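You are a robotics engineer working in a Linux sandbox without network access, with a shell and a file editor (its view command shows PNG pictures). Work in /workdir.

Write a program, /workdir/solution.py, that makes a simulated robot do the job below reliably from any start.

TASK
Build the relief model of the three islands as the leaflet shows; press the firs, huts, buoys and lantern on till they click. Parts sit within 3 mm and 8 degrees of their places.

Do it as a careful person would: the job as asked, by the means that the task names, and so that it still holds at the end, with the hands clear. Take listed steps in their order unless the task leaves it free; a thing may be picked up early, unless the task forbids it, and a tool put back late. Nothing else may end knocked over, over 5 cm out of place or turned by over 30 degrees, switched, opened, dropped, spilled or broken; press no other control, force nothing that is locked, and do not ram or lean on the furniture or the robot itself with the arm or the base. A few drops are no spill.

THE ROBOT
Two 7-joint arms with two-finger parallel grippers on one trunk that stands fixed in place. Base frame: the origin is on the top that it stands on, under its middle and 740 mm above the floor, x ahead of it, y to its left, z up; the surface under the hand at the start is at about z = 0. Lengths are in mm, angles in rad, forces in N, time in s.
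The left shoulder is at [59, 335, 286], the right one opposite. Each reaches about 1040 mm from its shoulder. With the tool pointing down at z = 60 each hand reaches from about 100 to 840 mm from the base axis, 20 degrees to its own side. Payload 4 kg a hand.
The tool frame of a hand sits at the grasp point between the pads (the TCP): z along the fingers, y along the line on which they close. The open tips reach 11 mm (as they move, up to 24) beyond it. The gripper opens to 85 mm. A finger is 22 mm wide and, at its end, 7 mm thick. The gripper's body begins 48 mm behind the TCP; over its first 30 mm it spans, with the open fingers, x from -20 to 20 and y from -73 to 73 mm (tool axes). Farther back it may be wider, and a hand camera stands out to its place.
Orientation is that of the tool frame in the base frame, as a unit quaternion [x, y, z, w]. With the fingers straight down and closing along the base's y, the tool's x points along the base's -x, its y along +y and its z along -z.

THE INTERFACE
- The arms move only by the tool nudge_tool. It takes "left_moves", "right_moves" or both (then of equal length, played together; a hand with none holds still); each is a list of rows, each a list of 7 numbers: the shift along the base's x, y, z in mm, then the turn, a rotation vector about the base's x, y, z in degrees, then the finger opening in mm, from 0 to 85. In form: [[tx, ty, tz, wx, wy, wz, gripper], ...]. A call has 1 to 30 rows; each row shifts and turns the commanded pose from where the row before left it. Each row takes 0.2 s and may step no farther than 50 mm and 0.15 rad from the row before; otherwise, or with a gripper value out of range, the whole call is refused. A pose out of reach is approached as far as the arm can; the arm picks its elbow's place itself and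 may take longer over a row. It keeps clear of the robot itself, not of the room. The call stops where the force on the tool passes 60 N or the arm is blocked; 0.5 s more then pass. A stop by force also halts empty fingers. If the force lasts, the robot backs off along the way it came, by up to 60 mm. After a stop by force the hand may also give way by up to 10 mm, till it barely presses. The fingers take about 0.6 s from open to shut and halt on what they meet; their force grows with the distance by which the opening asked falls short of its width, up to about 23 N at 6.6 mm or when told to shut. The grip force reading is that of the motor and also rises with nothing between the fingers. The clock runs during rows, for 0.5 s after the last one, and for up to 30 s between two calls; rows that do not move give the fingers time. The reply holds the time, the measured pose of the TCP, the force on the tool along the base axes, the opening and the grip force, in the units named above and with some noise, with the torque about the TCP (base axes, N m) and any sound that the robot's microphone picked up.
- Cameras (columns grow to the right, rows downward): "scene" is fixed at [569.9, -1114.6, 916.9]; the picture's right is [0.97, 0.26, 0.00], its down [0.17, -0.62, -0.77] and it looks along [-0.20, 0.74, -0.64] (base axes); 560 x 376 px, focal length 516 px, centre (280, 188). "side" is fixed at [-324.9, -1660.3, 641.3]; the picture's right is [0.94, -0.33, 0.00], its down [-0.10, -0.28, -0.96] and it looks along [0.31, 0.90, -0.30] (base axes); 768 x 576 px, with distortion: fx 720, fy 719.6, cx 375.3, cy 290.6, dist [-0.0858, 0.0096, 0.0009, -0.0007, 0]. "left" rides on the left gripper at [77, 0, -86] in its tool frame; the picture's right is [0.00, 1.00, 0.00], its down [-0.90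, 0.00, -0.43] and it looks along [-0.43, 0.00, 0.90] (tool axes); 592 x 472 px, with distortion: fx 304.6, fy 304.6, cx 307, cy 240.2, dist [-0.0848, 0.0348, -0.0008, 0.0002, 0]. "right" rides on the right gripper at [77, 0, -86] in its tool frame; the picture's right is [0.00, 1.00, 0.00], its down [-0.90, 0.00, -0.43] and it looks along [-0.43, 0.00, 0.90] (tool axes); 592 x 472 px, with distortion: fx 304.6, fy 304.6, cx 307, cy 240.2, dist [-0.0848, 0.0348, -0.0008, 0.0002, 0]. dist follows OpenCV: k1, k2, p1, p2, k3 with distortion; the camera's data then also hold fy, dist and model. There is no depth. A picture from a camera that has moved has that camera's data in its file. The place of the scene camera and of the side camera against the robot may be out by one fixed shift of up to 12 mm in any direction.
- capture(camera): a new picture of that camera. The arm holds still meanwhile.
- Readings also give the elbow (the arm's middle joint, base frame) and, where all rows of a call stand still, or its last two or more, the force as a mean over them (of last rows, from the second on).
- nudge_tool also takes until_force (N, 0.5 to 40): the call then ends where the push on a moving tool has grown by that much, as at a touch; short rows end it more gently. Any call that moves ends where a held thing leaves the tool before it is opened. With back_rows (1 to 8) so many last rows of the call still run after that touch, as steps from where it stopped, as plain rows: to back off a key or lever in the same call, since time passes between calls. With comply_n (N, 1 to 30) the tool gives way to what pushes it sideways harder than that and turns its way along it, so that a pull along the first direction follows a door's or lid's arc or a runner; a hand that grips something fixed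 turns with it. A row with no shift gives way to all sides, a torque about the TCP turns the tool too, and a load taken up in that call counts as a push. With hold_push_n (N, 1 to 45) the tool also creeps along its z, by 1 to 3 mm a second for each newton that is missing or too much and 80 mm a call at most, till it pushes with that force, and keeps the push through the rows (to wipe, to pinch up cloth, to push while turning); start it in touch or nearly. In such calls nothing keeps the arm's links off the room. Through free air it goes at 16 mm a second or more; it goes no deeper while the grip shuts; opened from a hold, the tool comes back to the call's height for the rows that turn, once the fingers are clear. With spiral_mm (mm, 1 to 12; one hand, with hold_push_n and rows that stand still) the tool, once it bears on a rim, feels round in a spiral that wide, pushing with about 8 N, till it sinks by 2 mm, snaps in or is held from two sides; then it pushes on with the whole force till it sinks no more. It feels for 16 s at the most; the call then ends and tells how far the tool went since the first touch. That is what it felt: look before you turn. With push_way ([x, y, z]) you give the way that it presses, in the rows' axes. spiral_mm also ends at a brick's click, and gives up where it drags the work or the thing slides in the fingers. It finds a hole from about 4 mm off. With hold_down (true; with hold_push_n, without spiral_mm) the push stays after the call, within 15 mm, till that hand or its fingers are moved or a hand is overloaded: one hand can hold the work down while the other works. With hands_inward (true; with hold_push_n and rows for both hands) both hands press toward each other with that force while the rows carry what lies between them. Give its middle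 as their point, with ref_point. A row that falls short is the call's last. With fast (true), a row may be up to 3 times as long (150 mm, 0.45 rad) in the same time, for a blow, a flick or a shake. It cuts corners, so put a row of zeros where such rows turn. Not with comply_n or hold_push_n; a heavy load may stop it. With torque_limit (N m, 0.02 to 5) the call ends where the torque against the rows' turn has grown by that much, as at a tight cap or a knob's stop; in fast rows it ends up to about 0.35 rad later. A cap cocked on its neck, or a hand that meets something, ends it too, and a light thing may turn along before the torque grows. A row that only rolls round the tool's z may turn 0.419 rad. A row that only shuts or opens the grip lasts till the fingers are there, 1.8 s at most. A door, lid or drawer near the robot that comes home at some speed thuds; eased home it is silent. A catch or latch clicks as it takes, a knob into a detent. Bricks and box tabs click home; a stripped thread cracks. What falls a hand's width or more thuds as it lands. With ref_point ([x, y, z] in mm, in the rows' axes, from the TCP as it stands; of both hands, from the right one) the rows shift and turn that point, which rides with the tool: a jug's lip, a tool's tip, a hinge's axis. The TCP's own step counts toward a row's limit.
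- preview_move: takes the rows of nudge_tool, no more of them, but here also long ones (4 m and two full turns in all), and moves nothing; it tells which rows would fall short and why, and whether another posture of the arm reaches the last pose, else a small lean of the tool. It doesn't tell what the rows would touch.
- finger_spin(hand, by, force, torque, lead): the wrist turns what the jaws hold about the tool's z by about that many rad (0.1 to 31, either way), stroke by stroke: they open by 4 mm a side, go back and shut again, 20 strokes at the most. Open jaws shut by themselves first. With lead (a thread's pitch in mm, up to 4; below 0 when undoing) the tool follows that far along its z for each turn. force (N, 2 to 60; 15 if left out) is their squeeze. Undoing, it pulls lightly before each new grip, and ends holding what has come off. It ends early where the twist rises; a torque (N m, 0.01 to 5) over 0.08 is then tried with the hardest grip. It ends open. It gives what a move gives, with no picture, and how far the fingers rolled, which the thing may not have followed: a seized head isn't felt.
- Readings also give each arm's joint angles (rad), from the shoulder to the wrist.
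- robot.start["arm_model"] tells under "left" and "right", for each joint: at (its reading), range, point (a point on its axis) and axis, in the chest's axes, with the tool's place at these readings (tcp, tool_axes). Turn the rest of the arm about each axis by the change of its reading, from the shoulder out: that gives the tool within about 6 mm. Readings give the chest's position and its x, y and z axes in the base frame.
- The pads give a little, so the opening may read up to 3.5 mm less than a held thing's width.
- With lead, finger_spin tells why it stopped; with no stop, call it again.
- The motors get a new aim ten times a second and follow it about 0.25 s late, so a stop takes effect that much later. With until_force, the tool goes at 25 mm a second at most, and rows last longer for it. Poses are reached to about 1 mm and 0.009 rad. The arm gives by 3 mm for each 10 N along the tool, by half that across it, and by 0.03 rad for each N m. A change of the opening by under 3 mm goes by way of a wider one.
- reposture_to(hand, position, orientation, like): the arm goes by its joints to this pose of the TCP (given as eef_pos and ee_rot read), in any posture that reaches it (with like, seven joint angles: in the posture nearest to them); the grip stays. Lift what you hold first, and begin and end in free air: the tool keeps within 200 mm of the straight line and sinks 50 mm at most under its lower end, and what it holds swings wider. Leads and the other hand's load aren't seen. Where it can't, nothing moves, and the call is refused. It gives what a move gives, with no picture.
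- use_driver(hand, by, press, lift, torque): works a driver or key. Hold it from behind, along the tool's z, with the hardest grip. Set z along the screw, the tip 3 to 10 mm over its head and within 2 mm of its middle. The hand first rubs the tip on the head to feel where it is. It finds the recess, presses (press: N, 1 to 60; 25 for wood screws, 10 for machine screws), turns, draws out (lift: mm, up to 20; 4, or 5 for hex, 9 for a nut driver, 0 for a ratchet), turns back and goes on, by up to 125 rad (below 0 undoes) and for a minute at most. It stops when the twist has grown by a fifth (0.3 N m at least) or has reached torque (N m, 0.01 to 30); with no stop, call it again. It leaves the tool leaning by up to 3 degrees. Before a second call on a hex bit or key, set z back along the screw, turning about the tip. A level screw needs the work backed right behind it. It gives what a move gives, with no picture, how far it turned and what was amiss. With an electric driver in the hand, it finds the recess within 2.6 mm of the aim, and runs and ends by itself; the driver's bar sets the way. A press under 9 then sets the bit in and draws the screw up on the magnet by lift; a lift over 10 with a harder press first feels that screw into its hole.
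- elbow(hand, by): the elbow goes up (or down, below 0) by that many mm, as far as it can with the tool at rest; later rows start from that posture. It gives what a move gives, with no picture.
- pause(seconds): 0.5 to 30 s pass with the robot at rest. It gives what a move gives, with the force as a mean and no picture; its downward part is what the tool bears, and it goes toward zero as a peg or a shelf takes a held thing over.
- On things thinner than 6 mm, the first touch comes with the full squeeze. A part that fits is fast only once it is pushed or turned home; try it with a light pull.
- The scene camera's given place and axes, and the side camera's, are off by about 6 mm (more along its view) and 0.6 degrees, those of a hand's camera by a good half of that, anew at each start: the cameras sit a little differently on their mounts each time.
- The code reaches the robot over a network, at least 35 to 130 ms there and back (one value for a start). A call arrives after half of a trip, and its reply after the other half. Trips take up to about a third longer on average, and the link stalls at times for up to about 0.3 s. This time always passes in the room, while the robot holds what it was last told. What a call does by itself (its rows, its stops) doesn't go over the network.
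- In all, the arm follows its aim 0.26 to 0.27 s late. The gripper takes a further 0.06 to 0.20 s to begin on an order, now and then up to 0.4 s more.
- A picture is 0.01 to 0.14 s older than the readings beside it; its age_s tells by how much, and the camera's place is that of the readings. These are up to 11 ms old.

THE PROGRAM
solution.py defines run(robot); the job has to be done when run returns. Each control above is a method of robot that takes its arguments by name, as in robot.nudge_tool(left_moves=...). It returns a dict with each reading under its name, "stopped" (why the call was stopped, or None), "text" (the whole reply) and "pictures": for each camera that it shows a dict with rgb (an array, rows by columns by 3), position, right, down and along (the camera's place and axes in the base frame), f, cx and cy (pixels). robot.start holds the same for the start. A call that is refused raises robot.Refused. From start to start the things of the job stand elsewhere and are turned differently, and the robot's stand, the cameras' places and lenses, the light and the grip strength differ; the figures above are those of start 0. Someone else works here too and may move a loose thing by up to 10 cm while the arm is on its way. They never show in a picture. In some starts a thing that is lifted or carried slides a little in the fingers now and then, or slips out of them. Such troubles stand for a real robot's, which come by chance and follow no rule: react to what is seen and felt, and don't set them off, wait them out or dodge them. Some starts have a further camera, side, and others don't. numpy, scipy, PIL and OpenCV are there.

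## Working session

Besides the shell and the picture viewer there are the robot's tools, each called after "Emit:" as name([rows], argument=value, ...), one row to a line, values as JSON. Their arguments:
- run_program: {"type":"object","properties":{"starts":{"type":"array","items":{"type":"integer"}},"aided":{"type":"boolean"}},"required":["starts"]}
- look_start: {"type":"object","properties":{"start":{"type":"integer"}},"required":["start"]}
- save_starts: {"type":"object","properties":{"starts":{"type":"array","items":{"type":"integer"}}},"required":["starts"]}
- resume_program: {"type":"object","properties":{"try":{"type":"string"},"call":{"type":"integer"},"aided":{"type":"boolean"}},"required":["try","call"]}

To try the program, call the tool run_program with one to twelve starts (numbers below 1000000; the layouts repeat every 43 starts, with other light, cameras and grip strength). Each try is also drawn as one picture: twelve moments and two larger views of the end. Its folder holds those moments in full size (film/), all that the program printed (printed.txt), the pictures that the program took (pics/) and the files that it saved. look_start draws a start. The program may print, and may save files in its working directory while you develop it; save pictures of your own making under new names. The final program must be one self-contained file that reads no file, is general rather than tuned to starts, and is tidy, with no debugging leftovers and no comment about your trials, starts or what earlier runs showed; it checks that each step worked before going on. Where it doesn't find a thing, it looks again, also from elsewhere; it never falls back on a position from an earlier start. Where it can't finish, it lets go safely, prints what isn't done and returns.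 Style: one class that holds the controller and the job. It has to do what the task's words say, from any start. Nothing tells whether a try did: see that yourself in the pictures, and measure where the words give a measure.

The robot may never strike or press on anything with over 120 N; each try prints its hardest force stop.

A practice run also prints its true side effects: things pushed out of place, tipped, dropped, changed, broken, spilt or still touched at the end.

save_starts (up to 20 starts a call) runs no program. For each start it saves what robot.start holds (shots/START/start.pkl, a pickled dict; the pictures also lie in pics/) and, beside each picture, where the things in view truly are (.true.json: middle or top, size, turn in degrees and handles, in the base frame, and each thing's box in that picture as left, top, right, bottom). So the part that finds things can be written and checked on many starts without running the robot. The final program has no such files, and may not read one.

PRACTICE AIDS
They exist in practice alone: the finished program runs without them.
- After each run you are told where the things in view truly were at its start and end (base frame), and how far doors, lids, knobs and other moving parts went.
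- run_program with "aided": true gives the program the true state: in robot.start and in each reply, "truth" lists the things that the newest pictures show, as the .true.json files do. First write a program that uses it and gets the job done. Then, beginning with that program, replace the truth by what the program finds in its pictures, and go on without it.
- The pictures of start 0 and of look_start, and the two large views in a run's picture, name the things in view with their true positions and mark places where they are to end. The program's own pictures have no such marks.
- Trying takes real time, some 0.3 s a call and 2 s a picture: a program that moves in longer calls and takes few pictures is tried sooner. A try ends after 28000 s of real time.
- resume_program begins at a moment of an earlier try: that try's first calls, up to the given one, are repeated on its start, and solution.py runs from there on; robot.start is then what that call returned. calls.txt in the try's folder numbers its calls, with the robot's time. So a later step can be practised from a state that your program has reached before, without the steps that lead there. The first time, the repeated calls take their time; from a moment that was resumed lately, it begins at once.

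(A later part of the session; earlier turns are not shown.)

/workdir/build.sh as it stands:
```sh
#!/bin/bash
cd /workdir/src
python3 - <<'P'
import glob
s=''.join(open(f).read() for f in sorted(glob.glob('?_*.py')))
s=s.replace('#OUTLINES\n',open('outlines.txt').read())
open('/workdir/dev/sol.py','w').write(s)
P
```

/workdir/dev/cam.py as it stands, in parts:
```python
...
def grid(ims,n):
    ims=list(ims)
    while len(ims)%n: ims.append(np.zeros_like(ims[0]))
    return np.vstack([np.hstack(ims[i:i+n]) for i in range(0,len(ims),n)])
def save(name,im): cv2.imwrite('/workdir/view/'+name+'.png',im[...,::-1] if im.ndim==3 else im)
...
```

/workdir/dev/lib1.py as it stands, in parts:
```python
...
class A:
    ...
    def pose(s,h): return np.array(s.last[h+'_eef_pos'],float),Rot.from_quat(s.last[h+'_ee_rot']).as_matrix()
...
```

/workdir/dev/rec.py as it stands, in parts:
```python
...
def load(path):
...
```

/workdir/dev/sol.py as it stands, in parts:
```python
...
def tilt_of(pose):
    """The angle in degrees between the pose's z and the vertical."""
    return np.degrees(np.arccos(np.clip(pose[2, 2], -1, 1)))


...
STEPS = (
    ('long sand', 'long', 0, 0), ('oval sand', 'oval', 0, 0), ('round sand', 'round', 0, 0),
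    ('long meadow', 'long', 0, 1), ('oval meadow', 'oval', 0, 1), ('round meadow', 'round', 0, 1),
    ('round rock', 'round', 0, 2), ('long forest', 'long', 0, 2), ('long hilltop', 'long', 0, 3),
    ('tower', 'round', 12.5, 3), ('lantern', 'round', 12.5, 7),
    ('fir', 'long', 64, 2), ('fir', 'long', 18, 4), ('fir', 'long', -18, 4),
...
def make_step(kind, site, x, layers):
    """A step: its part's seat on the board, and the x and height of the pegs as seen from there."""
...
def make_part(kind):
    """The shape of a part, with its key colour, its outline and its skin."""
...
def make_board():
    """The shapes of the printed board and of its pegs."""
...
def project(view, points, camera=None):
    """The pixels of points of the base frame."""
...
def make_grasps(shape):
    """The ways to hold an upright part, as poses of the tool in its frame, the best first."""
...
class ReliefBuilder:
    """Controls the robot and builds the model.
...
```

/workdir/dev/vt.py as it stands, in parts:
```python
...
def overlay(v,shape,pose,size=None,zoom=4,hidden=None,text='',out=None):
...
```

```bash
cd /workdir; sed -n 481,910p src/g_builder.py
```

```text
        from the angle roll, and avoid the poses at which it has had setbacks.
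        """
        tools = [pose @ grasp.pose for pose in poses]
        options = []
        for number, joints in self.reachable(arm, tools, rise, room, slack):
            tool = tools[number]
            cost = 0.25 * abs(joints[6] - roll) + (costs[number] if costs else 0)
            for other in arm.shunned:
                if distance(tool, other) < 40 and tool[:3, 2] @ other[:3, 2] > 0.98:
                    cost += 4 if angle_between(tool, other) < 30 else 2
            options.append(Record(pose=poses[number], tool=tool, above=shifted(tool, rise * UP),
                                  joints=joints, cost=cost))
        best = None
        for option in sorted(options, key=lambda option: option.cost):
            if best and option.cost >= best.cost:
                break
            for spare, cramped in ((16, 0), (9, 1.5)):
                opening = min(grasp.width + spare, WIDE_OPEN)
                hulls = [gripper_hull(round(width)) for width in (opening, grasp.width)]
                gap = self.hand_gap(option.tool, hulls, room, standing=True)
                cost = option.cost + cramped + max(slack + 6 - gap, 0) / 2
                if gap > slack and (best is None or cost < best.cost):
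                    best = Record(**{**vars(option), 'cost': cost, 'opening': opening})
        return best

    def seat_station(self, arm, step, grasp, room, roll, slack=3.0):
        """The station that seats the step's part, with the camera over the board if it can be."""
        seat = self.board @ step.seat
        seats = turned_copies(seat) if self.shapes[step.kind].turned else [seat]
        costs = [distance(pose @ grasp.pose @ CAMERA_IN_TOOL, shifted(self.board, 150 * UP)) / 100
                 for pose in seats]
        return self.station(arm, seats, grasp, room, step.entry + CLEARING, roll, costs, slack)

    def seaters(self, step):
        """The arms and grasps that can seat the step's part, and their stations, the best first."""
        for grasp, arm in product(self.grasps[step.kind], self.arms):
            room = self.room_for(arm, planned=True)
            station = self.seat_station(arm, step, grasp, room, self.joints(arm)[6])
            if station:
                yield arm, grasp, station

    def free_places(self, step, near):
        """Upright poses on the bare table, with costs; low where a hand can take the part home."""
        shape = self.shapes[step.kind]
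        free = self.bare.astype(np.uint8)
        for thing, pose in self.known_things():
            corners = (apply(pose, thing.vertices) - TABLE[0, 0])[:, :2] / CELL
            cv2.fillConvexPoly(free, cv2.convexHull(corners.round().astype(np.int32)), 0)
        room = ndimage.distance_transform_edt(free)[::3, ::3].ravel() * CELL
        spots = TABLE[::3, ::3].reshape(-1, 3)
        crowding = np.maximum(shape.size / 2 + 50 - room, 0)
        spot_costs = crowding / 12 + np.linalg.norm(spots - near, axis=1) / 200
        spot_costs[(crowding > 42) | (spots[:, 0] < 60)] = np.inf
        poses, costs = [], []
        while len(poses) < 400 and spot_costs.min() < np.inf:
            best = spots[spot_costs.argmin()]
            poses += [frame(best, yaw) @ frame(-shape.middle * (1, 1, 0))
                      for yaw in range(0, 360, 30)]
            costs += [spot_costs.min()] * 12
            spot_costs[np.linalg.norm(spots - best, axis=1) < 65] = np.inf
        handy = np.zeros(len(poses), bool)
        for arm, grasp, _ in islice(self.seaters(step), 6):
            room, tools = self.room_for(arm, planned=True), [pose @ grasp.pose for pose in poses]
            for number, _ in self.reachable(arm, tools, HOVER, room, slack=8):
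                hulls = [gripper_hull(round(grasp.width + 9))]
                handy[number] |= self.hand_gap(tools[number], hulls, room, standing=True) > 8
        if shape.turned:
            handy = handy.reshape(-1, 12).any(1).repeat(12)
        costs = np.array(costs) + 8 * ~handy
        return [Record(pose=poses[k], cost=costs[k]) for k in np.argsort(costs, kind='stable')[:180]]

    def free_station(self, arm, shape, grasp, places, room, roll):
        """The best station at which to let the part go on one of the free places, or None."""
        best = None
        for cost, release in sorted(releases(shape, grasp), key=lambda option: option[0]):
            if best and cost + places[0].cost >= best.cost:
                break
            station = self.station(arm, [place.pose @ release for place in places], grasp, room,
                                   CLEARING, roll, [cost + place.cost for place in places], slack=6)
            if station and (best is None or station.cost < best.cost):
                best = station
        return best

    def plan(self, part, grasps, find_station):
        """The best way for one hand to take the part to a station, or None."""
        upright = part.shape.turned and not part.astray
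        sources = turned_copies(part.pose) if upright else [part.pose]
        best = None
        for arm in sorted(self.arms, key=lambda arm: arm is not self.working):
            room, trials = self.room_for(arm, part, planned=True), 0
            change = 0 if arm is self.working else 1.2 if arm.calibrated else 2
            for grasp in grasps:
                if best and change + grasp.outlook >= best.cost:
                    break
                take = self.station(arm, sources, grasp, room, HOVER, self.joints(arm)[6])
                put = take and find_station(arm, grasp, room, take.joints[6])
                cost = change + grasp.cost + take.cost + put.cost if put else np.inf
                if put and (best is None or cost < best.cost):
                    best = Record(arm=arm, part=part, grasp=grasp, take=take, put=put, cost=cost)
                trials += bool(put)
                if trials == 8:
                    break
        return best

    def choose(self, step):
        """Plans how to take the next part for the step: one that is astray, else the nearest.

        If no hand can bring a part straight to its seat, the plan takes it to a free place.
        """
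        parts = sorted(self.parts_for(step)[0], key=lambda part: (
            not part.astray, distance(part.pose, self.working.aim)))
        for part in parts:
            plan = not part.astray and self.plan(
                part, self.grasps[step.kind],
                lambda arm, *terms: self.seat_station(arm, step, *terms))
            if plan:
                return Record(**vars(plan), direct=True)
            places = self.free_places(step, part.middle)
            for loose in (True,) if part.astray else (False, True):
                grasps = loose_grasps(part.shape, part.pose) if loose else self.grasps[step.kind]
                plan = self.plan(part, grasps, lambda arm, grasp, *terms: self.free_station(
                    arm, part.shape, grasp, places, *terms))
                if plan:
                    return Record(**vars(plan), direct=False)
        self.drop_parts(parts[:1])
        raise RuntimeError(f'no hand can take the {step.kind}')

    # ------------------------------------------------------------ handling parts

    def approach(self, step):
        """Brings an open hand over a part for the step, and returns the plan made from there."""
        plan = self.choose(step)
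        for _ in range(4):
            arm, part = plan.arm, plan.part
            arm.errand = plan.take.tool
            if not arm.calibrated:
                self.calibrate(arm)
                plan = self.choose(step)
                continue
            self.work_with(arm)
            self.grip(arm, plan.take.opening)
            self.travel(arm, plan.take.above, plan.take.joints)
            view = self.look(arm)
            match = fit_resting(view, part.shape, part.pose)
            self.debug('confirm', match.score, match.share, match.middle - part.middle)
            self.drop_parts([part])
            if match.score > (0.35 if part.quality == 1 else 0.6):
                self.note_part(match, max(part.quality, 0.95), part.astray)
            self.take_stock(view, least=0.7)
            if not any(other.kind == part.kind and distance(other.pose, part.pose) < 20
                       for other in self.parts):
                arm.errand = None
                raise RuntimeError(f'the {step.kind} is not where it was seen')
            plan = self.choose(step)
            if plan.arm is arm and self.is_near(arm, plan.take.above):
                return plan
        raise RuntimeError(f'the hand did not get over the {step.kind}')

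    def is_near(self, arm, pose):
        return distance(pose, arm.aim) < 15 and angle_between(pose, arm.aim) < 20

    def pick(self, plan):
        """Takes the part up, and notes how it sits in the fingers."""
        arm, part, take = plan.arm, plan.part, plan.take
        self.grip(arm, take.opening)
        across = take.tool[:3, 1]
        way = unit(UP - across[2] * across)
        way *= np.ptp(apply(part.pose, part.shape.vertices) @ way).clip(0, 45) + 4
        self.jump(arm, shifted(take.tool, way), take.joints)
        self.advance(arm, -way, 4)
        if self.tool(arm)[2, 3] > take.tool[2, 3] + 2.5:
            self.glide(arm, shifted(arm.aim, way), step=8)
            self.drop_parts([part])
            raise RuntimeError(f'the fingers met something beside the {part.kind}')
        self.grip(arm, 0)
        self.drop_parts([part])
        tool, width = self.tool(arm), self.width(arm)
        self.debug('pick', (tool - take.tool)[:3, 3], width - plan.grasp.width)
        if not -5 - 0.15 * width * part.astray < width - plan.grasp.width < 4:
            raise RuntimeError(f'the fingers did not close on the {part.kind}')
        off_centre = (inverse(tool) @ take.tool)[1, 3] * tool[:3, 1]
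        arm.load = make_load(part.shape, inverse(tool) @ shifted(take.pose, -off_centre), width)
        if not self.advance(arm, 12 * UP, 10):
            arm.load = None
            raise RuntimeError(f'the {part.kind} is caught on something')

    def check_grip(self, arm, view):
        """Finds how the held part sits in the fingers now; it may have slid or tipped in them."""
        shape, pose = arm.load.shape, view.tool @ arm.load.pose
        level = (1, 0.5, 0.01, 0.01, 0.01, 0.01 if shape.turned else 3)
        match = fit([view], shape, pose, level, (8, 5, 3, 2), frame(yaw=heading_of(view.tool))[:3, :3])
        starts = [match.pose]
        if match.score < 0.7:
            pads = view.tool @ frame((0, 0, finger_tip(arm.load.width) - 4))
            starts += [shifted(pads @ twist((0, 0, 0, 0, pitch, 0)) @ inverse(pads) @ pose, -sink * UP)
                       for pitch in (0, -8, 8, -18, 18) for sink in (0, 4)]
        slid = best_of(fit([view], shape, start, (2, 0.5, 3, 1, 8, 3), (12, 8, 5, 3, 2),
                           view.tool[:3, :3]) for start in starts)
        self.debug('grip', match.score, (match.pose - pose)[:3, 3] @ view.tool[:3, :3], slid.score, (slid.pose - pose)[:3, 3] @ view.tool[:3, :3], angle_between(slid.pose, match.pose), self.width(arm) - arm.load.width)
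        if slid.score > match.score + 0.05 and (abs((slid.pose - match.pose)[2, 3]) > 2.2
                                                or angle_between(slid.pose, match.pose) > 3.5):
            match = slid
            self.debug('SLID')
        if match.score < 0.4:
            arm.errand = None
            raise RuntimeError(f'the {shape.kind} sits badly in the fingers')
        arm.load = make_load(shape, inverse(view.tool) @ match.pose, self.width(arm))

    def held(self, arm):
        """The grasp that the hand has on its load."""
        return Record(pose=inverse(arm.load.pose), width=arm.load.width)

    def line_up(self, arm, step):
        """Brings the held part over its pegs; returns the station that seats it."""
        for looks in range(5):
            station = self.seat_station(arm, step, self.held(arm), self.room_for(arm),
                                        self.joints(arm)[6], slack=0)
            if station is None:
                raise RuntimeError(f'the {step.kind} cannot be put on with this grip')
            arm.errand = station.tool
            if looks and self.is_near(arm, station.above):
                return station
            self.carry(arm, station)
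            view = self.look(arm)
            self.check_grip(arm, view)
            if not self.track_board(covered(view, [(arm.load.shape, view.tool @ arm.load.pose)])):
                self.put_down(arm, step)
                self.find_board_again()
                raise RuntimeError('the board is not where it was')
        raise RuntimeError(f'the {step.kind} could not be lined up')

    def give_way(self, arm, step, left):
        """Presses lightly, and then shifts and turns the part as the pegs push it.

        left is the part's height above its seat. Once the pegs are deep in, it is also tilted.
        """
        start, depth = arm.aim, np.clip(step.entry - left, 0, arm.load.shape.high[2])
        pegs = [x for x, top in step.pegs if top > min(left, step.entry - 1)]
        pivot = apply(start @ arm.load.pose, (np.mean(pegs), 0, depth / 2))
        self.follow(arm, [shifted(start, -1.2 * UP)] * 4)
        force = np.array(self.reading[arm.hand + '_mean force'])
        couple = self.reading[arm.hand + '_moment'] - np.cross(pivot - start[:3, 3], force) / 1000
        couple *= (depth > 6, depth > 6, len(pegs) > 1)
        turn = np.clip(20 * np.sign(couple) * np.maximum(np.abs(couple) - 0.03, 0), -1.2, 1.2)
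        shift = np.clip(0.22 * force[:2], -1, 1)
        self.debug('feel', left, force, couple * 100, self.tool(arm)[:3, 3] - start[:3, 3])
        self.follow(arm, [frame(pivot) @ twist((*shift, 0, *turn)) @ frame(-pivot) @ start] * 2)

    def insert(self, arm, step, station):
        """Slides the held part down its pegs; returns how far it stays above its seat."""
        def left():
            return self.tool(arm)[2, 3] - station.tool[2, 3]

        self.jump(arm, shifted(station.tool, (step.entry + 8) * UP), station.joints)
        self.sounds = ''
        self.advance(arm, -12.5 * UP, 3)
        for number, force in enumerate((4, 4, 5, 5, 6, 6, 7, 8, 9, 10)):
            if left() > step.entry + 2 or number > 1 and left() > step.entry - 1.5:
                break
            self.give_way(arm, step, left())
            pressing = step.clicks and left() < step.entry - 3
            self.advance(arm, -(left() + 4) * UP, max(force, 8 * pressing))
            self.debug('low', left(), (self.tool(arm) - station.tool)[:2, 3], np.array(self.reading[arm.hand + '_ft_force']), self.sounds)
            if left() < 1.5 or 'snap' in self.sounds or number > 1 and left() < 3.5:
                break
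        if step.clicks and 'snap' not in self.sounds and left() < 3.5:
            self.push_down(arm, 12)
            self.debug('push', self.tool(arm)[:3, 3] - station.tool[:3, 3], self.sounds)
        return left()

    def let_go(self, arm, opening, way):
        """Opens the fingers and draws the hand back by way, then up."""
        self.last_seen[arm.load.kind], arm.load = arm.aim[:3, 3], None
        self.grip(arm, opening)
        clear = shifted(arm.aim, way)
        self.follow(arm, between(arm.aim, clear, 4) + between(clear, shifted(clear, 50 * UP), 15))

    def height_seen(self, view, step):
        """How far above its seat the view shows the step's part; None if it isn't on its pegs."""
        shape = self.shapes[step.kind]
        self.track_board(covered(view, [(shape, self.board @ step.seat)]))
        seat = self.board @ step.seat
        spread = (0.3, 0.3, 4, 0.5, 0.5 if shape.turned else 2, 0.5)
        match = best_of(fit([view], shape, shifted(seat, rise * UP), spread, axes=seat[:3, :3])
                        for rise in np.arange(0, step.entry + 1, 6))
        self.debug('seen', match.score, match.share, (match.pose - seat)[:3, 3])
        height = match.middle[2] - apply(seat, shape.middle)[2]
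        return height if match.score > 0.45 and height > -5 else None

    def press_home(self, arm, step, station):
        """Pushes the part down with the finger tips on its top."""
        shape = self.shapes[step.kind]
        self.grip(arm, max(0.45 * (shape.high[1] - shape.low[1]), 8))
        start = shape.high[2] + min(step.entry, 20)
        self.jump(arm, shifted(station.tool, start * UP), station.joints)
        self.advance(arm, -start * UP, 6)
        self.push_down(arm, 16)
        self.debug('press', self.tool(arm)[:3, 3] - station.tool[:3, 3], self.sounds)
        self.glide(arm, shifted(station.tool, (step.entry + 65) * UP))
        self.grip(arm, station.opening)

    def see_home(self, arm, step, station):
        """Checks that the part sits on its seat, and has clicked if it should; else presses it."""
        for presses in range(4):
            height = self.height_seen(self.look(arm), step)
            if height is None:
                raise RuntimeError(f'the {step.kind} is not on its pegs')
            clicked = self.sounds.rfind('snap') > self.sounds.rfind('pop')
            if height < 3 and (clicked or presses > 1 or not step.clicks):
                step.done = True
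                return
            self.press_home(arm, step, station)
        raise RuntimeError(f'the {step.kind} does not go home')

    def put_on(self, arm, step):
        """Slides the held part onto its pegs and lets go."""
        for _ in range(2):
            station = self.line_up(arm, step)
            left = self.insert(arm, step, station)
            if left < step.entry - 4:
                self.let_go(arm, station.opening, (step.entry + 10 - left) * UP)
                return self.see_home(arm, step, station)
            self.glide(arm, station.above, step=8)
        raise RuntimeError(f'the {step.kind} did not go on its pegs')

    def put_down(self, arm, step):
        """Sets the held part on a free place of the table."""
        shape = arm.load.shape
        station = self.free_station(arm, shape, self.held(arm), self.free_places(step, arm.aim[:3, 3]),
                                    self.room_for(arm), self.joints(arm)[6])
        if station is None:
            raise RuntimeError(f'there is no room to put the {shape.kind} down')
        self.debug('put down', station.cost, station.pose[:3, 3], tilt_of(station.pose), 180 - tilt_of(station.tool))
        arm.errand = station.tool
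        self.carry(arm, station)
        self.advance(arm, -(CLEARING + 3) * UP, 3)
        self.glide(arm, shifted(arm.aim, UP))
        self.let_go(arm, station.opening, -25 * unit(station.tool[:3, 2] - UP))
        if tilt_of(station.pose) < 25:
            place = frame(station.pose[:3, 3] * (1, 1, 0), heading_of(station.pose))
            self.note_part(Record(shape=shape, pose=place), 0.4)

    def free_hand(self, step):
        """Gets the hand empty and clear of things, as it may not be after a setback."""
        arm = self.working
        if arm.load:
            self.advance(arm, 12 * UP, 10)
            self.put_down(arm, step)
        elif self.hand_gap(arm.aim, self.hulls(arm), self.room_for(arm)) < 35 or not arm.opening:
            self.grip(arm, arm.opening or self.width(arm) + 9)
            self.advance(arm, max(85 - lowest_point(self.hulls(arm), arm.aim), 10) * UP, 10)

    def finish_on_pegs(self, step):
        """Sees the step's part home if it has landed on its pegs; tells whether it has."""
        seat = self.board @ step.seat
        for part in self.parts_for(step)[0]:
            offset = inverse(seat) @ part.pose
            if (np.linalg.norm(offset[:2, 3]) < 4 and offset[2, 3] < step.entry - 1
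                    and (tilt_of(offset) if part.shape.turned else angle_between(seat, part.pose)) < 12):
                for arm, _, station in self.seaters(step):
                    if not arm.calibrated:
                        self.calibrate(arm)
                    self.work_with(arm)
                    self.grip(arm, station.opening)
                    self.travel(arm, shifted(station.tool, (step.entry + 65) * UP), station.joints)
                    self.drop_parts([part])
                    self.sounds = ''
                    self.see_home(arm, step, station)
                    return True
        return False

    # ------------------------------------------------------------ the job

    def attempt(self, step):
        """Brings a part to its seat, or at least to a better place."""
        self.free_hand(step)
        if self.parts_for(step)[1]:
            self.search(step)
        if not self.parts_for(step)[0]:
            step.misses += 1
            raise RuntimeError(f'the {step.kind} was not found')
        if not self.finish_on_pegs(step):
            plan = self.approach(step)
            self.debug('plan', plan.arm.hand, plan.direct, plan.cost, plan.grasp.pose[:3, 3], 180 - tilt_of(plan.take.tool), 180 - tilt_of(plan.grasp.pose), plan.part.middle, plan.part.quality)
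            self.pick(plan)
            if plan.direct:
                self.put_on(plan.arm, step)
            else:
                self.put_down(plan.arm, step)

    def do_step(self, step):
        for _ in range(ATTEMPTS):
            if step.done or step.misses > 1:
                return
            try:
                self.attempt(step)
            except self.setbacks as setback:
                print(f'Setback: {setback}.', self.reading['clock'], self.robot.n)
                for arm in self.arms:
                    arm.shunned += [] if arm.errand is None else [arm.errand]
            for arm in self.arms:
                arm.errand = None

    def debug(self, *items):
        print('   ', *(f'{item:.2f}' if isinstance(item, float) else np.round(item, 1) if isinstance(item, np.ndarray) else item for item in items), file=self.robot.trace)

    def build(self):
        self.locate_board()
        self.calibrate(min(self.arms, key=lambda arm: np.linalg.norm(arm.base - self.board[:3, 3])))
        self.survey()
        for number, step in enumerate(self.steps):
            self.debug('STEP', step.kind, self.reading['clock'], self.robot.n)
            if all(other.done for other in self.steps[:number] if other.site == step.site):
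                self.do_step(step)
        self.free_hand(step)
        for arm in self.arms:
            self.park(arm)
        print('Not done:', [step.kind for step in self.steps if not step.done])


def run(robot):
    ReliefBuilder(robot).build()
```

```bash
cd /workdir; cat dev/devrun.py dev/mkstate.py dev/calls.py dev/pics.py dev/crops.py dev/old014/harvest.py; ps aux | grep harvest | head
```

```text
import sys,time,pickle,builtins,os,traceback,json
import numpy as np
import sol
from rec import Rec,load
class Faulty(sol.ReliefBuilder):
    rate=0; todo=None
    def put_on(s,arm,step):
        if not hasattr(step,'hit'):
            step.hit=1
            if s.rng.random()<s.rate: s.todo=s.rng.random()**.6
        try: super().put_on(arm,step)
        finally: s.todo=None
    def follow(s,arm,poses,**o):
        if s.todo is not None and arm.load and not o and len(poses)>4:
            k=int(s.todo*(len(poses)-2))+1; s.todo=None
            a=max(k-10,0)
            if a: super().follow(arm,poses[:a])
            way=[arm.aim,*poses[a:k+2]]
            rows=[np.r_[(b-c)[:3,3],np.degrees(sol.spin_vector(b[:3,:3]@c[:3,:3].T)),0 if i<len(way)-4 else min(arm.load.width+14,85)].tolist() for i,(c,b) in enumerate(zip(way,way[1:]))]
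            ld,arm.load=arm.load,None
            s.take_reply(arm,s.robot.nudge_tool(**{arm.hand+'_moves':rows}),way[-1]); arm.load=ld
            s.debug('INJECT',arm.aim[:3,3])
            super().follow(arm,[arm.aim]*2)
        return super().follow(arm,poses,**o)
def number(start):
    for k,v in json.load(open('/workdir/dev/starts.json')).items():
        if np.abs(np.array(v)-start['left_eef_pos']).max()<.6: return int(k)
def make(r,inject):
    n=number(r.start)
    b=Faulty(r); b.rate=inject.get(n,inject.get('all',0)); b.rng=np.random.default_rng(inject.get('seed',0)*100+(n or 0)); return b
def run(robot,inject={},resume=None):
    r=Rec(robot,load('/workdir/runs/'+resume[0]),resume[1]) if resume else Rec(robot)
    t=time.time(); c=time.process_time(); said=[]
    def both(*a,**k):
        builtins.print(*a,file=r.trace)
        if 'file' not in k: said.append(' '.join(map(str,a)))
    sol.print=both
    try: make(r,inject).build()
    except Exception:
        traceback.print_exc(file=r.trace); said.append(traceback.format_exc()[-300:])
    print(sum('Setback' in x for x in said),'setbacks;',said[-1],'real',round(time.time()-t),'cpu',round(time.process_time()-c))
from vt import *
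import sol
def state(run,upto=24):
    L=load('/workdir/runs/'+run)[:upto+1]; r=Replay(L); b=sol.ReliefBuilder(r); b.debug=lambda *a:None
    b.do_step=lambda s:(_ for _ in ()).throw(End('stop'))
    try: b.build()
    except End as e: print(e,r.n)
    return b
def dump(b,name):
    d={k:v for k,v in vars(b).items() if k not in('robot','setbacks','debug','do_step')}; d['reading']={k:v for k,v in b.reading.items() if k!='pictures'}
    pickle.dump(d,open(name,'wb'))
def undump(name):
    b=sol.ReliefBuilder.__new__(sol.ReliefBuilder); vars(b).update(pickle.load(open(name,'rb'))); b.debug=lambda *a:None
    b.shapes={k:make_part(k) for k in b.shapes}; b.grasps={k:make_grasps(s) for k,s in b.shapes.items()}
    for p in b.parts: p.shape=b.shapes[p.kind]
    return b
if __name__=='__main__':
    b=state(sys.argv[1],40); print(len(b.parts)); dump(b,sys.argv[2])
import sys,pickle,numpy as np
def light(path):
    out=[]
    with open('/workdir/runs/'+path+'/log.pkl','rb') as f:
        while True:
            try: out.append(pickle.load(f))
            except Exception: break
    return out
def show(L,a,b,full=False):
    for n in range(a,min(b+1,len(L))):
        m,kw,rep=L[n]
        hand=kw.get('hand') or kw.get('camera') or ('left' if 'left_moves' in kw else 'right')
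        if isinstance(rep,str): print(n,m,'REFUSED',rep[:200]); continue
        if m=='capture': print(n,'capture',hand); continue
        s=''
        if m=='nudge_tool':
            r=np.array(kw[hand+'_moves']); s='%dr sum %s g%.0f %s'%(len(r),np.round(r[:,:6].sum(0),0).astype(int).tolist(),r[-1,6],{k:v for k,v in kw.items() if 'moves' not in k and k!='push_way'} or '')
        heard=[l for l in rep['text'].splitlines() if 'heard' in l]
        print(n,rep['clock'],hand[0],m[:5],s,'->',rep[hand+'_eef_pos'],'F',rep[hand+'_ft_force'],'w',rep[hand+'_width'],(rep['stopped'] or '')[:(400 if full else 70)],*heard)
if __name__=='__main__':
    show(light(sys.argv[1]),int(sys.argv[2]),int(sys.argv[3]),len(sys.argv)>4)
import sys,cv2,numpy as np
from calls import light
def get(L,n):
    rep=L[n][2]; p=next(iter(rep['pictures'].values())); return cv2.imdecode(p['rgb'],1)
if __name__=='__main__':
    L=light(sys.argv[1]); ims=[]
    for a in sys.argv[2:]:
        lo,_,hi=a.partition('-')
        for n in range(int(lo),int(hi or lo)+1):
            if L[n][0]=='capture':
                im=get(L,n)[...,::-1].copy(); cv2.putText(im,str(n),(5,25),0,.8,(255,255,255),2); ims.append(im)
    cols=2 if len(ims)<=4 else 3 if len(ims)<=9 else 4
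    while len(ims)%cols: ims.append(ims[0]*0)
    g=np.vstack([np.hstack(ims[i:i+cols]) for i in range(0,len(ims),cols)])
    if g.shape[1]>1500: g=cv2.resize(g,None,fx=1500/g.shape[1],fy=1500/g.shape[1],interpolation=cv2.INTER_AREA)
    cv2.imwrite('/workdir/view/a.png',g)
from vt import *
from calls import light
def viewof(L,n):
    rep=L[n][2]; h,p=next(iter(rep['pictures'].items())); p=dict(p,rgb=cv2.imdecode(p['rgb'],1)); return mv(p)
def crop(v,pt,r,out=185):
    c=project(v,np.array(pt,float)); size=r*v.focal[0]/np.linalg.norm(v.pose[:3,3]-pt); z=out/2/size
    A=np.array([[z,0,-(c[0]-size)*z],[0,z,-(c[1]-size)*z]])
    return cv2.warpAffine(np.clip(v.image,0,255).astype(np.uint8),A,(out,out),flags=cv2.INTER_CUBIC)
if __name__=='__main__':
    ims=[]
    for run,cases in (('014_start0',[(570,(258,-434,11),40),(622,(253,94,10),26),(732,(388,-340,8),30),(835,(332,22,13),28),(927,(260,-169,27),24),(1007,(406,-404,8),24)]),('014_start1',[(35,(338,-25,29),100),(247,(463,-67,5),60)])):
        L=light(run)
        for n0,pt,r in cases:
            got=[]
            for n in range(n0,n0+40):
                if L[n][0]=='capture':
                    v=viewof(L,n); c=project(v,np.array(pt,float))
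                    if np.linalg.norm(v.pose[:3,3]-pt)<300 and 30<c[0]<560 and 30<c[1]<400 and len(got)<4: got.append(crop(v,pt,r))
            ims+=(got+[np.zeros((185,185,3),np.uint8)]*4)[:4]
    save('a',grid(ims,8))
import sys,pickle,os
sys.path.insert(0,'/workdir/dev/old014')
import numpy as np, sol, devrun
from rec import load,Replay,End
def state(b):
    d={k:v for k,v in vars(b).items() if k not in('robot','setbacks','shapes','grasps','rng','board_shape','peg_shape')}
    d['reading']={k:v for k,v in b.reading.items() if k!='pictures'}
    return d
for s in sys.argv[1:]:
    r=Replay(load('/workdir/runs/014_start'+s)); r.trace=open('/workdir/dev/cases/trace%s.txt'%s,'w',buffering=1)
    b=devrun.make(r,{0:1.0,1:1.0})
    def put(tag,**k): pickle.dump(dict(state=state(b),**k),open('/workdir/dev/cases/014_%s_%s_%04d.pkl'%(s,tag,r.n),'wb'))
    def small(v): return sol.Record(**{k:(x.astype(np.float16) if k=='image' else x) for k,x in vars(v).items() if k!='hues'})
    if not hasattr(sol,'loc0'): sol.loc0=sol.locate; sol.str0=sol.strays
    def loc(views,shape,things,spot):
        m=sol.loc0(views,shape,things,spot); put('locate',views=[small(v) for v in views],kind=shape.kind,spot=spot,pose=m.pose,score=m.score); return m
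    sol.locate=loc
    seen=set()
    def st(view,shape,things):
        key=(shape.kind,len([x for x in b.steps if x.done]))
        if sum(1 for k in seen if k[0]==key)<2: seen.add((key,r.n)); put('stray',views=[small(view)],kind=shape.kind)
        return sol.str0(view,shape,things)
    sol.strays=st
    tr=b.travel
    def travel(arm,goal,joints):
        try: return tr(arm,goal,joints)
        except RuntimeError as e:
            if 'clear way' in str(e): del b.travel,b.choose; put('way',hand=arm.hand,goal=goal,joints=joints); b.travel=travel; b.choose=choose
            raise
    ch=b.choose
    def choose(step):
        if any(p.astray for p in b.parts): put('choose',step=b.steps.index(step) if False else [i for i,x in enumerate(b.steps) if x is step][0])
        return ch(step)
    st0=state
    def state(b,st0=st0):
        d=st0(b); d.pop('travel',None); d.pop('choose',None); return d
    b.travel=travel; b.choose=choose
    try: b.build()
    except End as e: print(s,e)
    print(s,'done',r.n,flush=True)
agent     4924  0.0  0.0   4320  2596 ?        S    00:25   0:00 grep harvest
```

```bash
cd /workdir; grep -n -A45 "STEP hut" runs/014_start3/trace.txt | head -90; cat solution.py
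```

```text
173:    STEP hut 1750.50 552
174-    confirm 0.81 1.00 [ 0.1 -1.   0. ]
175-    plan left True 0.77 [ 0.  0. 26.] 0.00 0.00 [477.6 106.6  13.4] 0.95
176-    pick [-0.2  0.2  0.2] -0.30
177-    grip 0.85 [-0.3  0.3  0. ] 0.86 [-0.3  0.3  0.1] 0.79 0.00
178-    board 0.78 0.30 [-1.2 -0. ] -0.55
179-    low 12.40 [0.6 0.2] [-0.7 -0.6  1.7] 
180-    spiral [ 7.6 -4.4  2.6] ft hand): it sank and bears again, or is held from
181-    low 2.60 [ 7.7 -4.7] [0.4 0.  0.6] 
182-    spiral [12.8 -5.9 -2.1] 
183-    low -1.90 [13.5 -5.3] [0.9 0.7 0.8] 
184-    push [13.8 -6.1 -2.6] 
185-    board 0.81 0.40 [-5.   2.7] 1.40
186-    seen 0.02 1.00 [ 0.   0.  -1.1]
187-Setback: the hut is not on its pegs. 1825.2 573
188-    board 0.92 0.28 [0.3 0.1] 0.03
189-    examine [253.8 346.6  18. ] 0.25 1.00 [267.2 386.6   8.3] 40.14
190-    board 0.91 0.29 [-0.2 -0.1] 0.00
191-    board 0.92 0.32 [ 0.2 -0.2] 0.00
192-    board 0.80 0.32 [-0.1 -0. ] -0.03
193-    board 0.94 0.25 [-0.5  0.6] -0.06
194-    examine [250.9 303.9  18. ] 0.25 1.00 [335.8 315.3  12.8] 39.75
195-    examine [337.8 309.9  18. ] 0.33 1.00 [362.6 312.7  10. ] 23.63
196-    examine [272.7 408.7  18. ] 0.31 1.00 [245.7 407.    9.9] 18.74
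197-    confirm 0.68 1.00 [-0.4  0.9 -0. ]
198-    plan left True 3.34 [-3.7  0.  28. ] 15.00 15.00 [ 187.6 -306.4   13.4] 0.95
199-    pick [ 0.1  0.3 -0.1] -0.40
200-    grip 0.67 [ 0.1  0.2 -0. ] 0.78 [-1.2  0.2  3.9] 6.39 0.00
201-    SLID
202-    board 0.76 0.25 [ 0.4 -0.5] 0.12
203-    low 4.81 [-0.1  0. ] [-0.1 -0.1 -0.1] 
204-    spiral [-3.7  2.6 -3.5] ft hand): it sank and bears again, or is held from
205-    low -3.49 [-3.8  2.5] [-1.   2.3  6. ] heard: snap
206-    board 0.80 0.27 [ 0.1 -0.1] -0.05
207-    seen 0.84 1.00 [-0.1 -0.1  0.9]
208:    STEP hut 2160.00 688
209-    board 0.91 0.29 [0.  0.2] -0.00
210-    examine [247.9 346.   18. ] 0.20 1.00 [272.2 400.3  10.1] 31.76
211-    board 0.88 0.29 [ 0.2 -0. ] 0.03
212-    board 0.93 0.32 [-0.3  0. ] -0.03
213-    board 0.78 0.32 [ 0.2 -0.1] -0.02
214-    board 0.95 0.24 [-0.3  0.2] -0.03
215-    examine [ 604.5 -436.1   18. ] 0.31 1.00 [ 650.2 -423.3   39.9] 125.60
216-    examine [ 652.8 -446.8   18. ] 0.16 1.00 [ 620.3 -426.    41.4] 125.16
217-    examine [251.5 303.8  18. ] 0.21 1.00 [339.2 316.2  10.9] 17.06
218-    examine [338.6 309.3  18. ] 0.31 1.00 [362.4 312.7  10.1] 22.90
219-    examine [226.3 375.6  18. ] 0.33 1.00 [244.8 406.2   5.3] 11.89
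220-    examine [272.5 409.2  18. ] 0.33 1.00 [245.8 407.2   9.4] 19.53
221-Setback: the hut was not found. 2535.7 806
222-    board 0.91 0.27 [0.7 0.1] 0.54
223-    board 0.92 0.29 [0.1 0.3] 0.00
224-    board 0.94 0.23 [-0.3  0.4] 0.01
225-    board 0.93 0.18 [ 1.  -0.8] 0.00
226-    board 0.91 0.35 [-2.8  0.4] -0.02
227-    examine [341.  300.7  18. ] 0.35 1.00 [362.  312.4   9. ] 17.99
228-    examine [253.1 372.7  18. ] 0.27 1.00 [244.2 373.3   7.3] 12.34
229-    examine [285.9 408.5  18. ] 0.28 1.00 [272.3 405.3   6.9] 19.76
230-Setback: the hut was not found. 2784.4 887
231-    STEP yellow buoy 2784.40 887
232-    confirm 0.89 1.00 [-1.2 -1.6 -0. ]
233-    plan left True 2.54 [ 0.   0.  26.5] 0.00 0.00 [ 169.4 -119.9   12. ] 0.95
234-    pick [1.2 0.2 0.2] -0.90
235-    grip 0.80 [-1.   0.4  0. ] 0.82 [-1.   0.2  0.3] 0.90 0.00
236-    board 0.81 0.18 [ 1.2 -0.5] -0.55
237-    low -0.35 [-1.1 -0.7] [-1.  -2.7  5.1] heard: snap
238-    board 0.86 0.22 [0.1 0.3] 0.04
239-    seen 0.83 1.00 [ 0.  -0.2  1.3]
240-    STEP red buoy 2832.70 904
241-    confirm 0.82 1.00 [-1.8  0.4 -0. ]
242-    plan right True 5.10 [ 3.8  0.  28.5] 15.00 15.00 [ 122.  -522.8   12. ] 0.95
243-    pick [-0.2  1.3 -0.3] -0.90
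244-    grip 0.61 [-0.2  0.3 -0.1] 0.69 [-3.   0.2  5.1] 3.49 0.00
245-    SLID
246-    board 0.88 0.24 [-1.   0.2] 0.52
247-Setback: the red buoy left the fingers. 2897.8 920
248-    examine [ 474.4 -355.1   18. ] 0.68 1.00 [ 475.8 -355.8    9. ] 87.12
249-    confirm 0.80 1.00 [ 0.1 -0.3 -0. ]
250-    plan right False 2.70 [17.2 -1.6 15.4] 0.00 87.12 [ 475.9 -356.1    9. ] 1.00
251-    pick [ 0.2 -1.2 -0.6] -0.73
252-    put down 2.82 [ 510.5 -484.8    2.8] 20.00 66.90
253-    confirm 0.90 1.00 [-2.9 -3.6 -0. ]
import sys; sys.path.insert(0,'/workdir/dev')
import numpy as np, sol, pickle
from types import SimpleNamespace as NS
CASES={(324,-287):('014_start2','left',2,[-7,.1,24.1],-27),(380,-83):('014_start4','left',0,[17,1.4,22.3],-80),(292,-610):('014_start7','right',5,[-13,.5,23.7],-31)}
def run(robot):
    for k,(run,hand,n,g,yaw) in CASES.items():
        if np.abs(np.array(robot.start[hand+'_eef_pos'][:2])-k).max()<3: break
    first=pickle.load(open('/workdir/runs/%s/log.pkl'%run,'rb'))[2]
    st=dict(robot.start,arm_model=first['arm_model'])
    r=NS(start=st,Refused=robot.Refused,nudge_tool=robot.nudge_tool,reposture_to=robot.reposture_to,capture=robot.capture,trace=sys.stdout)
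    b=sol.ReliefBuilder(r); arm=[a for a in b.arms if a.hand==hand][0]; step=b.steps[n]; arm.opening=0
    tool=arm.aim; part=sol.frame(tool[:3,3],yaw)@sol.frame(-np.array(g))
    arm.load=sol.make_load(b.shapes[step.kind],sol.inverse(tool)@part,b.width(arm))
    station=NS(tool=sol.shifted(tool,-(step.entry+3)*sol.UP),joints=b.joints(arm))
    print(b.insert(arm,step,station),b.reading['clock'])
```

```bash
cd /workdir; for s in 2 3 4 5 6 7; do echo "== $s"; grep -E "Setback" runs/014_start$s/trace.txt | head -30; done
```

```text
== 2
Setback: the long forest sits badly in the fingers. 525.3 162
Setback: the orange boat is not where it was seen. 1154.0 386
Setback: the orange boat is not where it was seen. 1194.7 396
Setback: the orange boat is not where it was seen. 1237.4 406
Setback: the orange boat is not where it was seen. 1278.4 416
Setback: the orange boat is not where it was seen. 1315.0 426
Setback: the orange boat is not where it was seen. 1353.5 436
Setback: the orange boat is not where it was seen. 1388.9 446
Setback: the orange boat is not where it was seen. 1426.2 456
Setback: the orange boat is not where it was seen. 1460.2 466
Setback: the orange boat is not where it was seen. 1495.5 476
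Setback: the orange boat is not where it was seen. 1529.9 486
Setback: the orange boat is not where it was seen. 1564.2 496
Setback: the orange boat is not where it was seen. 1599.2 506
Setback: the orange boat is not where it was seen. 1621.9 513
== 3
Setback: the long sand sits badly in the fingers. 108.6 35
Setback: the long sand left the fingers. 158.9 48
Setback: the round rock cannot be put on with this grip. 429.8 148
Setback: the long forest left the fingers. 583.9 190
Setback: the fir left the fingers. 1099.8 342
Setback: the fir was not found. 1424.3 445
Setback: the fir is not where it was seen. 1500.6 460
Setback: the fir was not found. 1750.5 552
Setback: the hut is not on its pegs. 1825.2 573
Setback: the hut was not found. 2535.7 806
Setback: the hut was not found. 2784.4 887
Setback: the red buoy left the fingers. 2897.8 920
== 4
Setback: the long sand sits badly in the fingers. 166.1 49
Setback: the long sand sits badly in the fingers. 209.1 63
Setback: the left arm has no clear way. 841.1 286
Setback: the left arm has no clear way. 982.6 338
== 5
Setback: the fingers did not close on the long meadow. 215.1 73
Setback: the long hilltop is not on its pegs. 541.5 189
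Setback: the red buoy cannot be put on with this grip. 1088.5 379
== 6
Setback: the round rock is not on its pegs. 403.4 137
Setback: the fingers did not close on the long forest. 591.4 180
Setback: the long forest left the fingers. 630.2 193
Setback: the long hilltop is not on its pegs. 720.0 228
Setback: the tower sits badly in the fingers. 938.9 288
Setback: the fir left the fingers. 1163.7 369
Setback: the fir was not found. 1363.7 440
Setback: the fir was not found. 1583.7 516
Setback: the red buoy sits badly in the fingers. 1767.2 590
Setback: the red buoy is not where it was seen. 1798.6 599
== 7
Setback: the round sand is not on its pegs. 252.4 75
Setback: the round meadow left the fingers. 564.3 155
Setback: the round meadow is not where it was seen. 668.2 180
Setback: the fingers met something beside the round meadow. 760.0 195
Setback: the round meadow is not where it was seen. 940.6 222
Setback: the fingers met something beside the round meadow. 1033.0 237
Setback: the fingers met something beside the round meadow. 1118.3 252
Setback: the fingers met something beside the round meadow. 1200.1 267
Setback: the fingers met something beside the round meadow. 1280.4 282
Setback: the fingers met something beside the round meadow. 1360.5 297
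Setback: the fingers met something beside the round meadow. 1440.6 312
Setback: the fingers met something beside the round meadow. 1540.0 327
Setback: the fingers met something beside the round meadow. 1632.2 342
Setback: the long forest is not where it was seen. 1636.1 345
Setback: the fingers met something beside the long forest. 1681.5 360
Setback: the fingers met something beside the long forest. 1707.7 370
Setback: the fingers met something beside the long forest. 1724.3 380
Setback: the fingers met something beside the long forest. 1748.0 390
Setback: the fingers met something beside the long forest. 1765.5 400
Setback: the fingers met something beside the long forest. 1792.4 410
Setback: the fingers met something beside the long forest. 1809.0 420
Setback: the fingers met something beside the long forest. 1833.4 430
Setback: the fingers met something beside the long forest. 1851.1 440
Setback: the fingers met something beside the long forest. 1878.4 450
Setback: the fingers met something beside the long forest. 1895.2 460
Setback: the fingers met something beside the long forest. 1919.9 470
Setback: the fingers met something beside the long forest. 1937.5 480
Setback: the board is not where it was. 1985.8 498
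Setback: the hut is not where it was seen. 1990.4 501
Setback: the hut is not where it was seen. 1999.5 507
```

```bash
cd /workdir; cat dev/vt.py dev/rec.py; ./build.sh; ls dev/cases | wc -l
```

```text
import sys,time; sys.path.insert(0,'/workdir/dev')
from cam import grid,save,pickle
from sol import *
np.set_printoptions(precision=2,suppress=True,linewidth=170)
NOM=frame((76.64,0,-86.2),turn=Rotation.from_matrix(np.array([[0,1,0],[-.9032,0,-.4293],[-.4293,0,.9032]]).T).as_matrix())
MOUNT=NOM@frame((2.568,-.6,-2.387),turn=spin(np.array([.677,6.02,.333])*1e-3))
def mv(p):
    g=table_gain(p['rgb']); return make_view(p,np.ones(3) if g is None else g)
def shot(s):
    v=mv(s['pic']); h=s['hand']
    v.tool=frame(s['read'][h+'_eef_pos'],turn=(v.pose@inverse(NOM))[:3,:3]); v.pose=v.tool@MOUNT; v.width=s['read'][h+'_width']; return v
def overlay(v,shape,pose,size=None,zoom=4,hidden=None,text='',out=None):
    c=project(v,apply(pose,shape.middle)); uv=project(v,apply(pose,shape.vertices))
    size=size or int(np.abs(uv-c).max()+8); zoom=(out or 300)/(2*size)
    A=np.array([[zoom,0,-(c[0]-size)*zoom],[0,zoom,-(c[1]-size)*zoom]])
    im=cv2.warpAffine(np.clip(v.image,0,255).astype(np.uint8),A,(out or 300,)*2,flags=cv2.INTER_CUBIC)
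    e=visible_edges(v,shape,pose,True)
    if len(e.points)>0:
        trace_edges(e,2)
        for p,f,w in zip(e.pixels,e.found,e.weights):
            cv2.circle(im,tuple(((A@np.r_[p,1])*16).astype(int)),14,(0,255,255) if w>.5 and np.linalg.norm(p-f)<.9 else (255,0,255),-1,cv2.LINE_AA,4)
    cv2.putText(im,text,(3,14),0,.45,(255,255,255),1); return im

import json
def start(n):
    st=pickle.load(open('/workdir/shots/%d/start.pkl'%n,'rb')); T={}
    for c in st['pictures']:
        d=json.load(open('/workdir/shots/%d/pics/000_%s.true.json'%(n,c)))
        for t in (d if isinstance(d,list) else d['things']): T[t['name'],tuple(t['centre'])]=t
    return st,list(T.values())
def kindof(n):
    n=n.replace(' layer','').replace('model ','').replace('lighthouse ','')
    for k in ('hut','lantern'):
        if k in n: return k
    return n
def sview(st,h):
    v=mv(st['pictures'][h])
    if h in('left','right'): hide_fingers(v,v.pose@inverse(CAMERA_IN_TOOL),85)
    return v
from rec import load,Replay,End
def topmap(b,T=()):
    im=np.where(b.bare[...,None],(200,170,120),(60,60,60)).astype(np.uint8); im=cv2.resize(im,None,fx=3,fy=3,interpolation=cv2.INTER_NEAREST)
    px=lambda p:((np.asarray(p)[...,:2]-TABLE[0,0,:2])/CELL*3+1).round().astype(np.int32)
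    u=unknown_things(b.bare); u=u[u[:,2]>35]
    for p,z in zip(px(u),u[:,2]): cv2.circle(im,tuple(map(int,p)),1,(int(min(z,255)),0,200),-1)
    cv2.polylines(im,[px(apply(b.board,ring(rectangle(*BOARD_SIZE),0)))],True,(0,0,255),2)
    for p in b.parts: cv2.polylines(im,[px(apply(p.pose,ring(b.shapes[p.kind].outline,0)))],True,(255,0,0),1)
    for p in px(TRUNK): cv2.circle(im,tuple(map(int,p)),1,(0,255,0),-1)
    y=px(b.board[:3,3])[1]; im=im[max(y-400,0):y+400]
    return np.ascontiguousarray(im.transpose(1,0,2)[::-1,::-1])
import sys,pickle,os,time,copy,numpy as np
class Rec:
    """recording proxy"""
    def __init__(s,robot,replay=None,upto=0):
        s.r=robot; s.Refused=robot.Refused; s.f=open('log.pkl','wb'); s.replay=replay; s.upto=upto; s.n=0; s.trace=open('trace.txt','w',buffering=1)
        s.start=replay[0][2] if replay else robot.start
        s.put('start',{},s.start)
    def put(s,m,kw,rep):
        import cv2
        if isinstance(rep,dict):
            rep=dict(rep); rep['pictures']={k:dict(p,rgb=cv2.imencode('.png',p['rgb'],[cv2.IMWRITE_PNG_COMPRESSION,1])[1]) for k,p in (rep.get('pictures') or {}).items()}
        pickle.dump((m,kw,rep),s.f); s.f.flush()
    def __getattr__(s,m):
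        def call(**kw):
            s.n+=1
            if s.replay and s.n<=s.upto:
                m0,kw0,rep=s.replay[s.n]
                assert m0==m,(s.n,m0,m)
                s.put(m,kw0,rep)
                if isinstance(rep,str): raise s.Refused(rep)
                return rep
            try: rep=getattr(s.r,m)(**kw)
            except s.Refused as e:
                s.put(m,kw,str(e)); raise
            s.put(m,kw,rep); return rep
        return call
def load(path):
    import cv2
    out=[]
    with open(path if path.endswith('.pkl') else path+'/log.pkl','rb') as f:
        while True:
            try: m,kw,rep=pickle.load(f)
            except Exception: break
            if isinstance(rep,dict):
                for p in rep['pictures'].values(): p['rgb']=cv2.imdecode(p['rgb'],1)
            out.append((m,kw,rep))
    return out
class Refused(Exception): pass
class End(BaseException): pass
class Replay:
    Refused=Refused
    def __init__(s,log): s.log=log; s.start=log[0][2]; s.n=0; s.trace=sys.stdout
    def __getattr__(s,m):
        def call(**kw):
            s.n+=1
            if s.n>=len(s.log): raise End('end of log')
            m0,kw0,rep=s.log[s.n]
            if m0!=m: raise End('diverged at %d: %s vs %s'%(s.n,m0,m))
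            if isinstance(rep,str): raise Refused(rep)
            return rep
        return call
40
```

```bash
cd /workdir/dev; cat > cs.py <<'E'
from vt import *
import sol,glob
SH={k:make_part(k) for k in dict.fromkeys(s[0] for s in STEPS)}; GR=None; BS,PS=make_board()
def case(name,grasps=False):
    global GR
    d=pickle.load(open(name if '/' in name else '/workdir/dev/cases/'+name+'.pkl','rb'))
    b=sol.ReliefBuilder.__new__(sol.ReliefBuilder); vars(b).update(d['state']); b.debug=lambda *a:None
    b.shapes=SH; b.board_shape,b.peg_shape=BS,PS; b.setbacks=(RuntimeError,)
    if grasps:
        GR=GR or {k:make_grasps(s) for k,s in SH.items()}; b.grasps=GR
    old=b.steps; b.steps=[make_step(*s) for s in STEPS]
    for s,o in zip(b.steps,old): s.done=o.done
    for p in b.parts: p.shape=SH[p.kind]
    for a in b.arms:
        if a.load: a.load.shape=SH[a.load.kind]
    for v in d.get('views',[]): v.image=v.image.astype(np.float32)
    return b,Record(**d)
def cropv(v,pt,r,out=250):
    c=project(v,np.array(pt,float)); size=r*v.focal[0]/np.linalg.norm(v.pose[:3,3]-pt); z=out/2/size
    A=np.array([[z,0,-(c[0]-size)*z],[0,z,-(c[1]-size)*z]])
    return cv2.warpAffine(np.clip(v.image,0,255).astype(np.uint8),A,(out,out),flags=cv2.INTER_CUBIC)
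E
cat > t.py <<'E'
from cs import *
b,d=case('014_6_locate_0380'); print(d.kind,d.spot,d.score,d.pose[:3,3],tilt_of(d.pose))
ims=[cropv(v,(378,-485,8),35,400) for v in d.views]+[overlay(v,SH['fir'],d.pose,out=400) for v in d.views]
save('a',grid(ims,3))
for v in d.views:
    c=project(v,np.array((378,-485,10.))).round().astype(int); print(v.image[c[1]-6:c[1]+7:3,c[0]-6:c[0]+7:3].reshape(-1,3).round().astype(int).tolist())
E
python3 t.py
```

```text
fir [ 381.27 -479.75   18.  ] 0.4094768170785538 [ 391.42 -472.57   13.77] 106.49572396226283
[[54, 81, 44], [56, 86, 49], [59, 88, 51], [56, 87, 50], [52, 85, 48], [54, 80, 44], [56, 86, 49], [55, 85, 49], [52, 82, 46], [51, 82, 46], [51, 75, 41], [52, 81, 44], [49, 80, 43], [48, 79, 43], [48, 78, 43], [39, 57, 28], [48, 73, 40], [46, 75, 40], [46, 76, 40], [46, 73, 40], [51, 70, 39], [39, 62, 32], [36, 61, 31], [36, 60, 30], [40, 54, 26]]
[[54, 84, 46], [55, 86, 46], [53, 82, 44], [48, 76, 40], [44, 67, 33], [52, 85, 46], [56, 88, 48], [56, 88, 48], [53, 84, 45], [46, 74, 38], [49, 81, 43], [53, 87, 48], [55, 87, 48], [57, 87, 48], [58, 86, 48], [42, 71, 36], [45, 76, 40], [51, 83, 45], [62, 91, 54], [66, 93, 56], [39, 57, 26], [42, 70, 35], [50, 80, 43], [60, 89, 53], [68, 94, 59]]
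[[39, 59, 29], [37, 58, 29], [34, 55, 26], [39, 62, 31], [40, 65, 34], [43, 68, 35], [43, 69, 36], [37, 64, 31], [43, 70, 37], [47, 75, 39], [49, 79, 43], [48, 78, 42], [44, 74, 41], [43, 72, 38], [52, 82, 45], [57, 87, 52], [56, 86, 50], [55, 84, 49], [49, 78, 43], [55, 83, 46], [67, 95, 57], [65, 94, 56], [60, 89, 52], [50, 77, 41], [66, 79, 42]]
```

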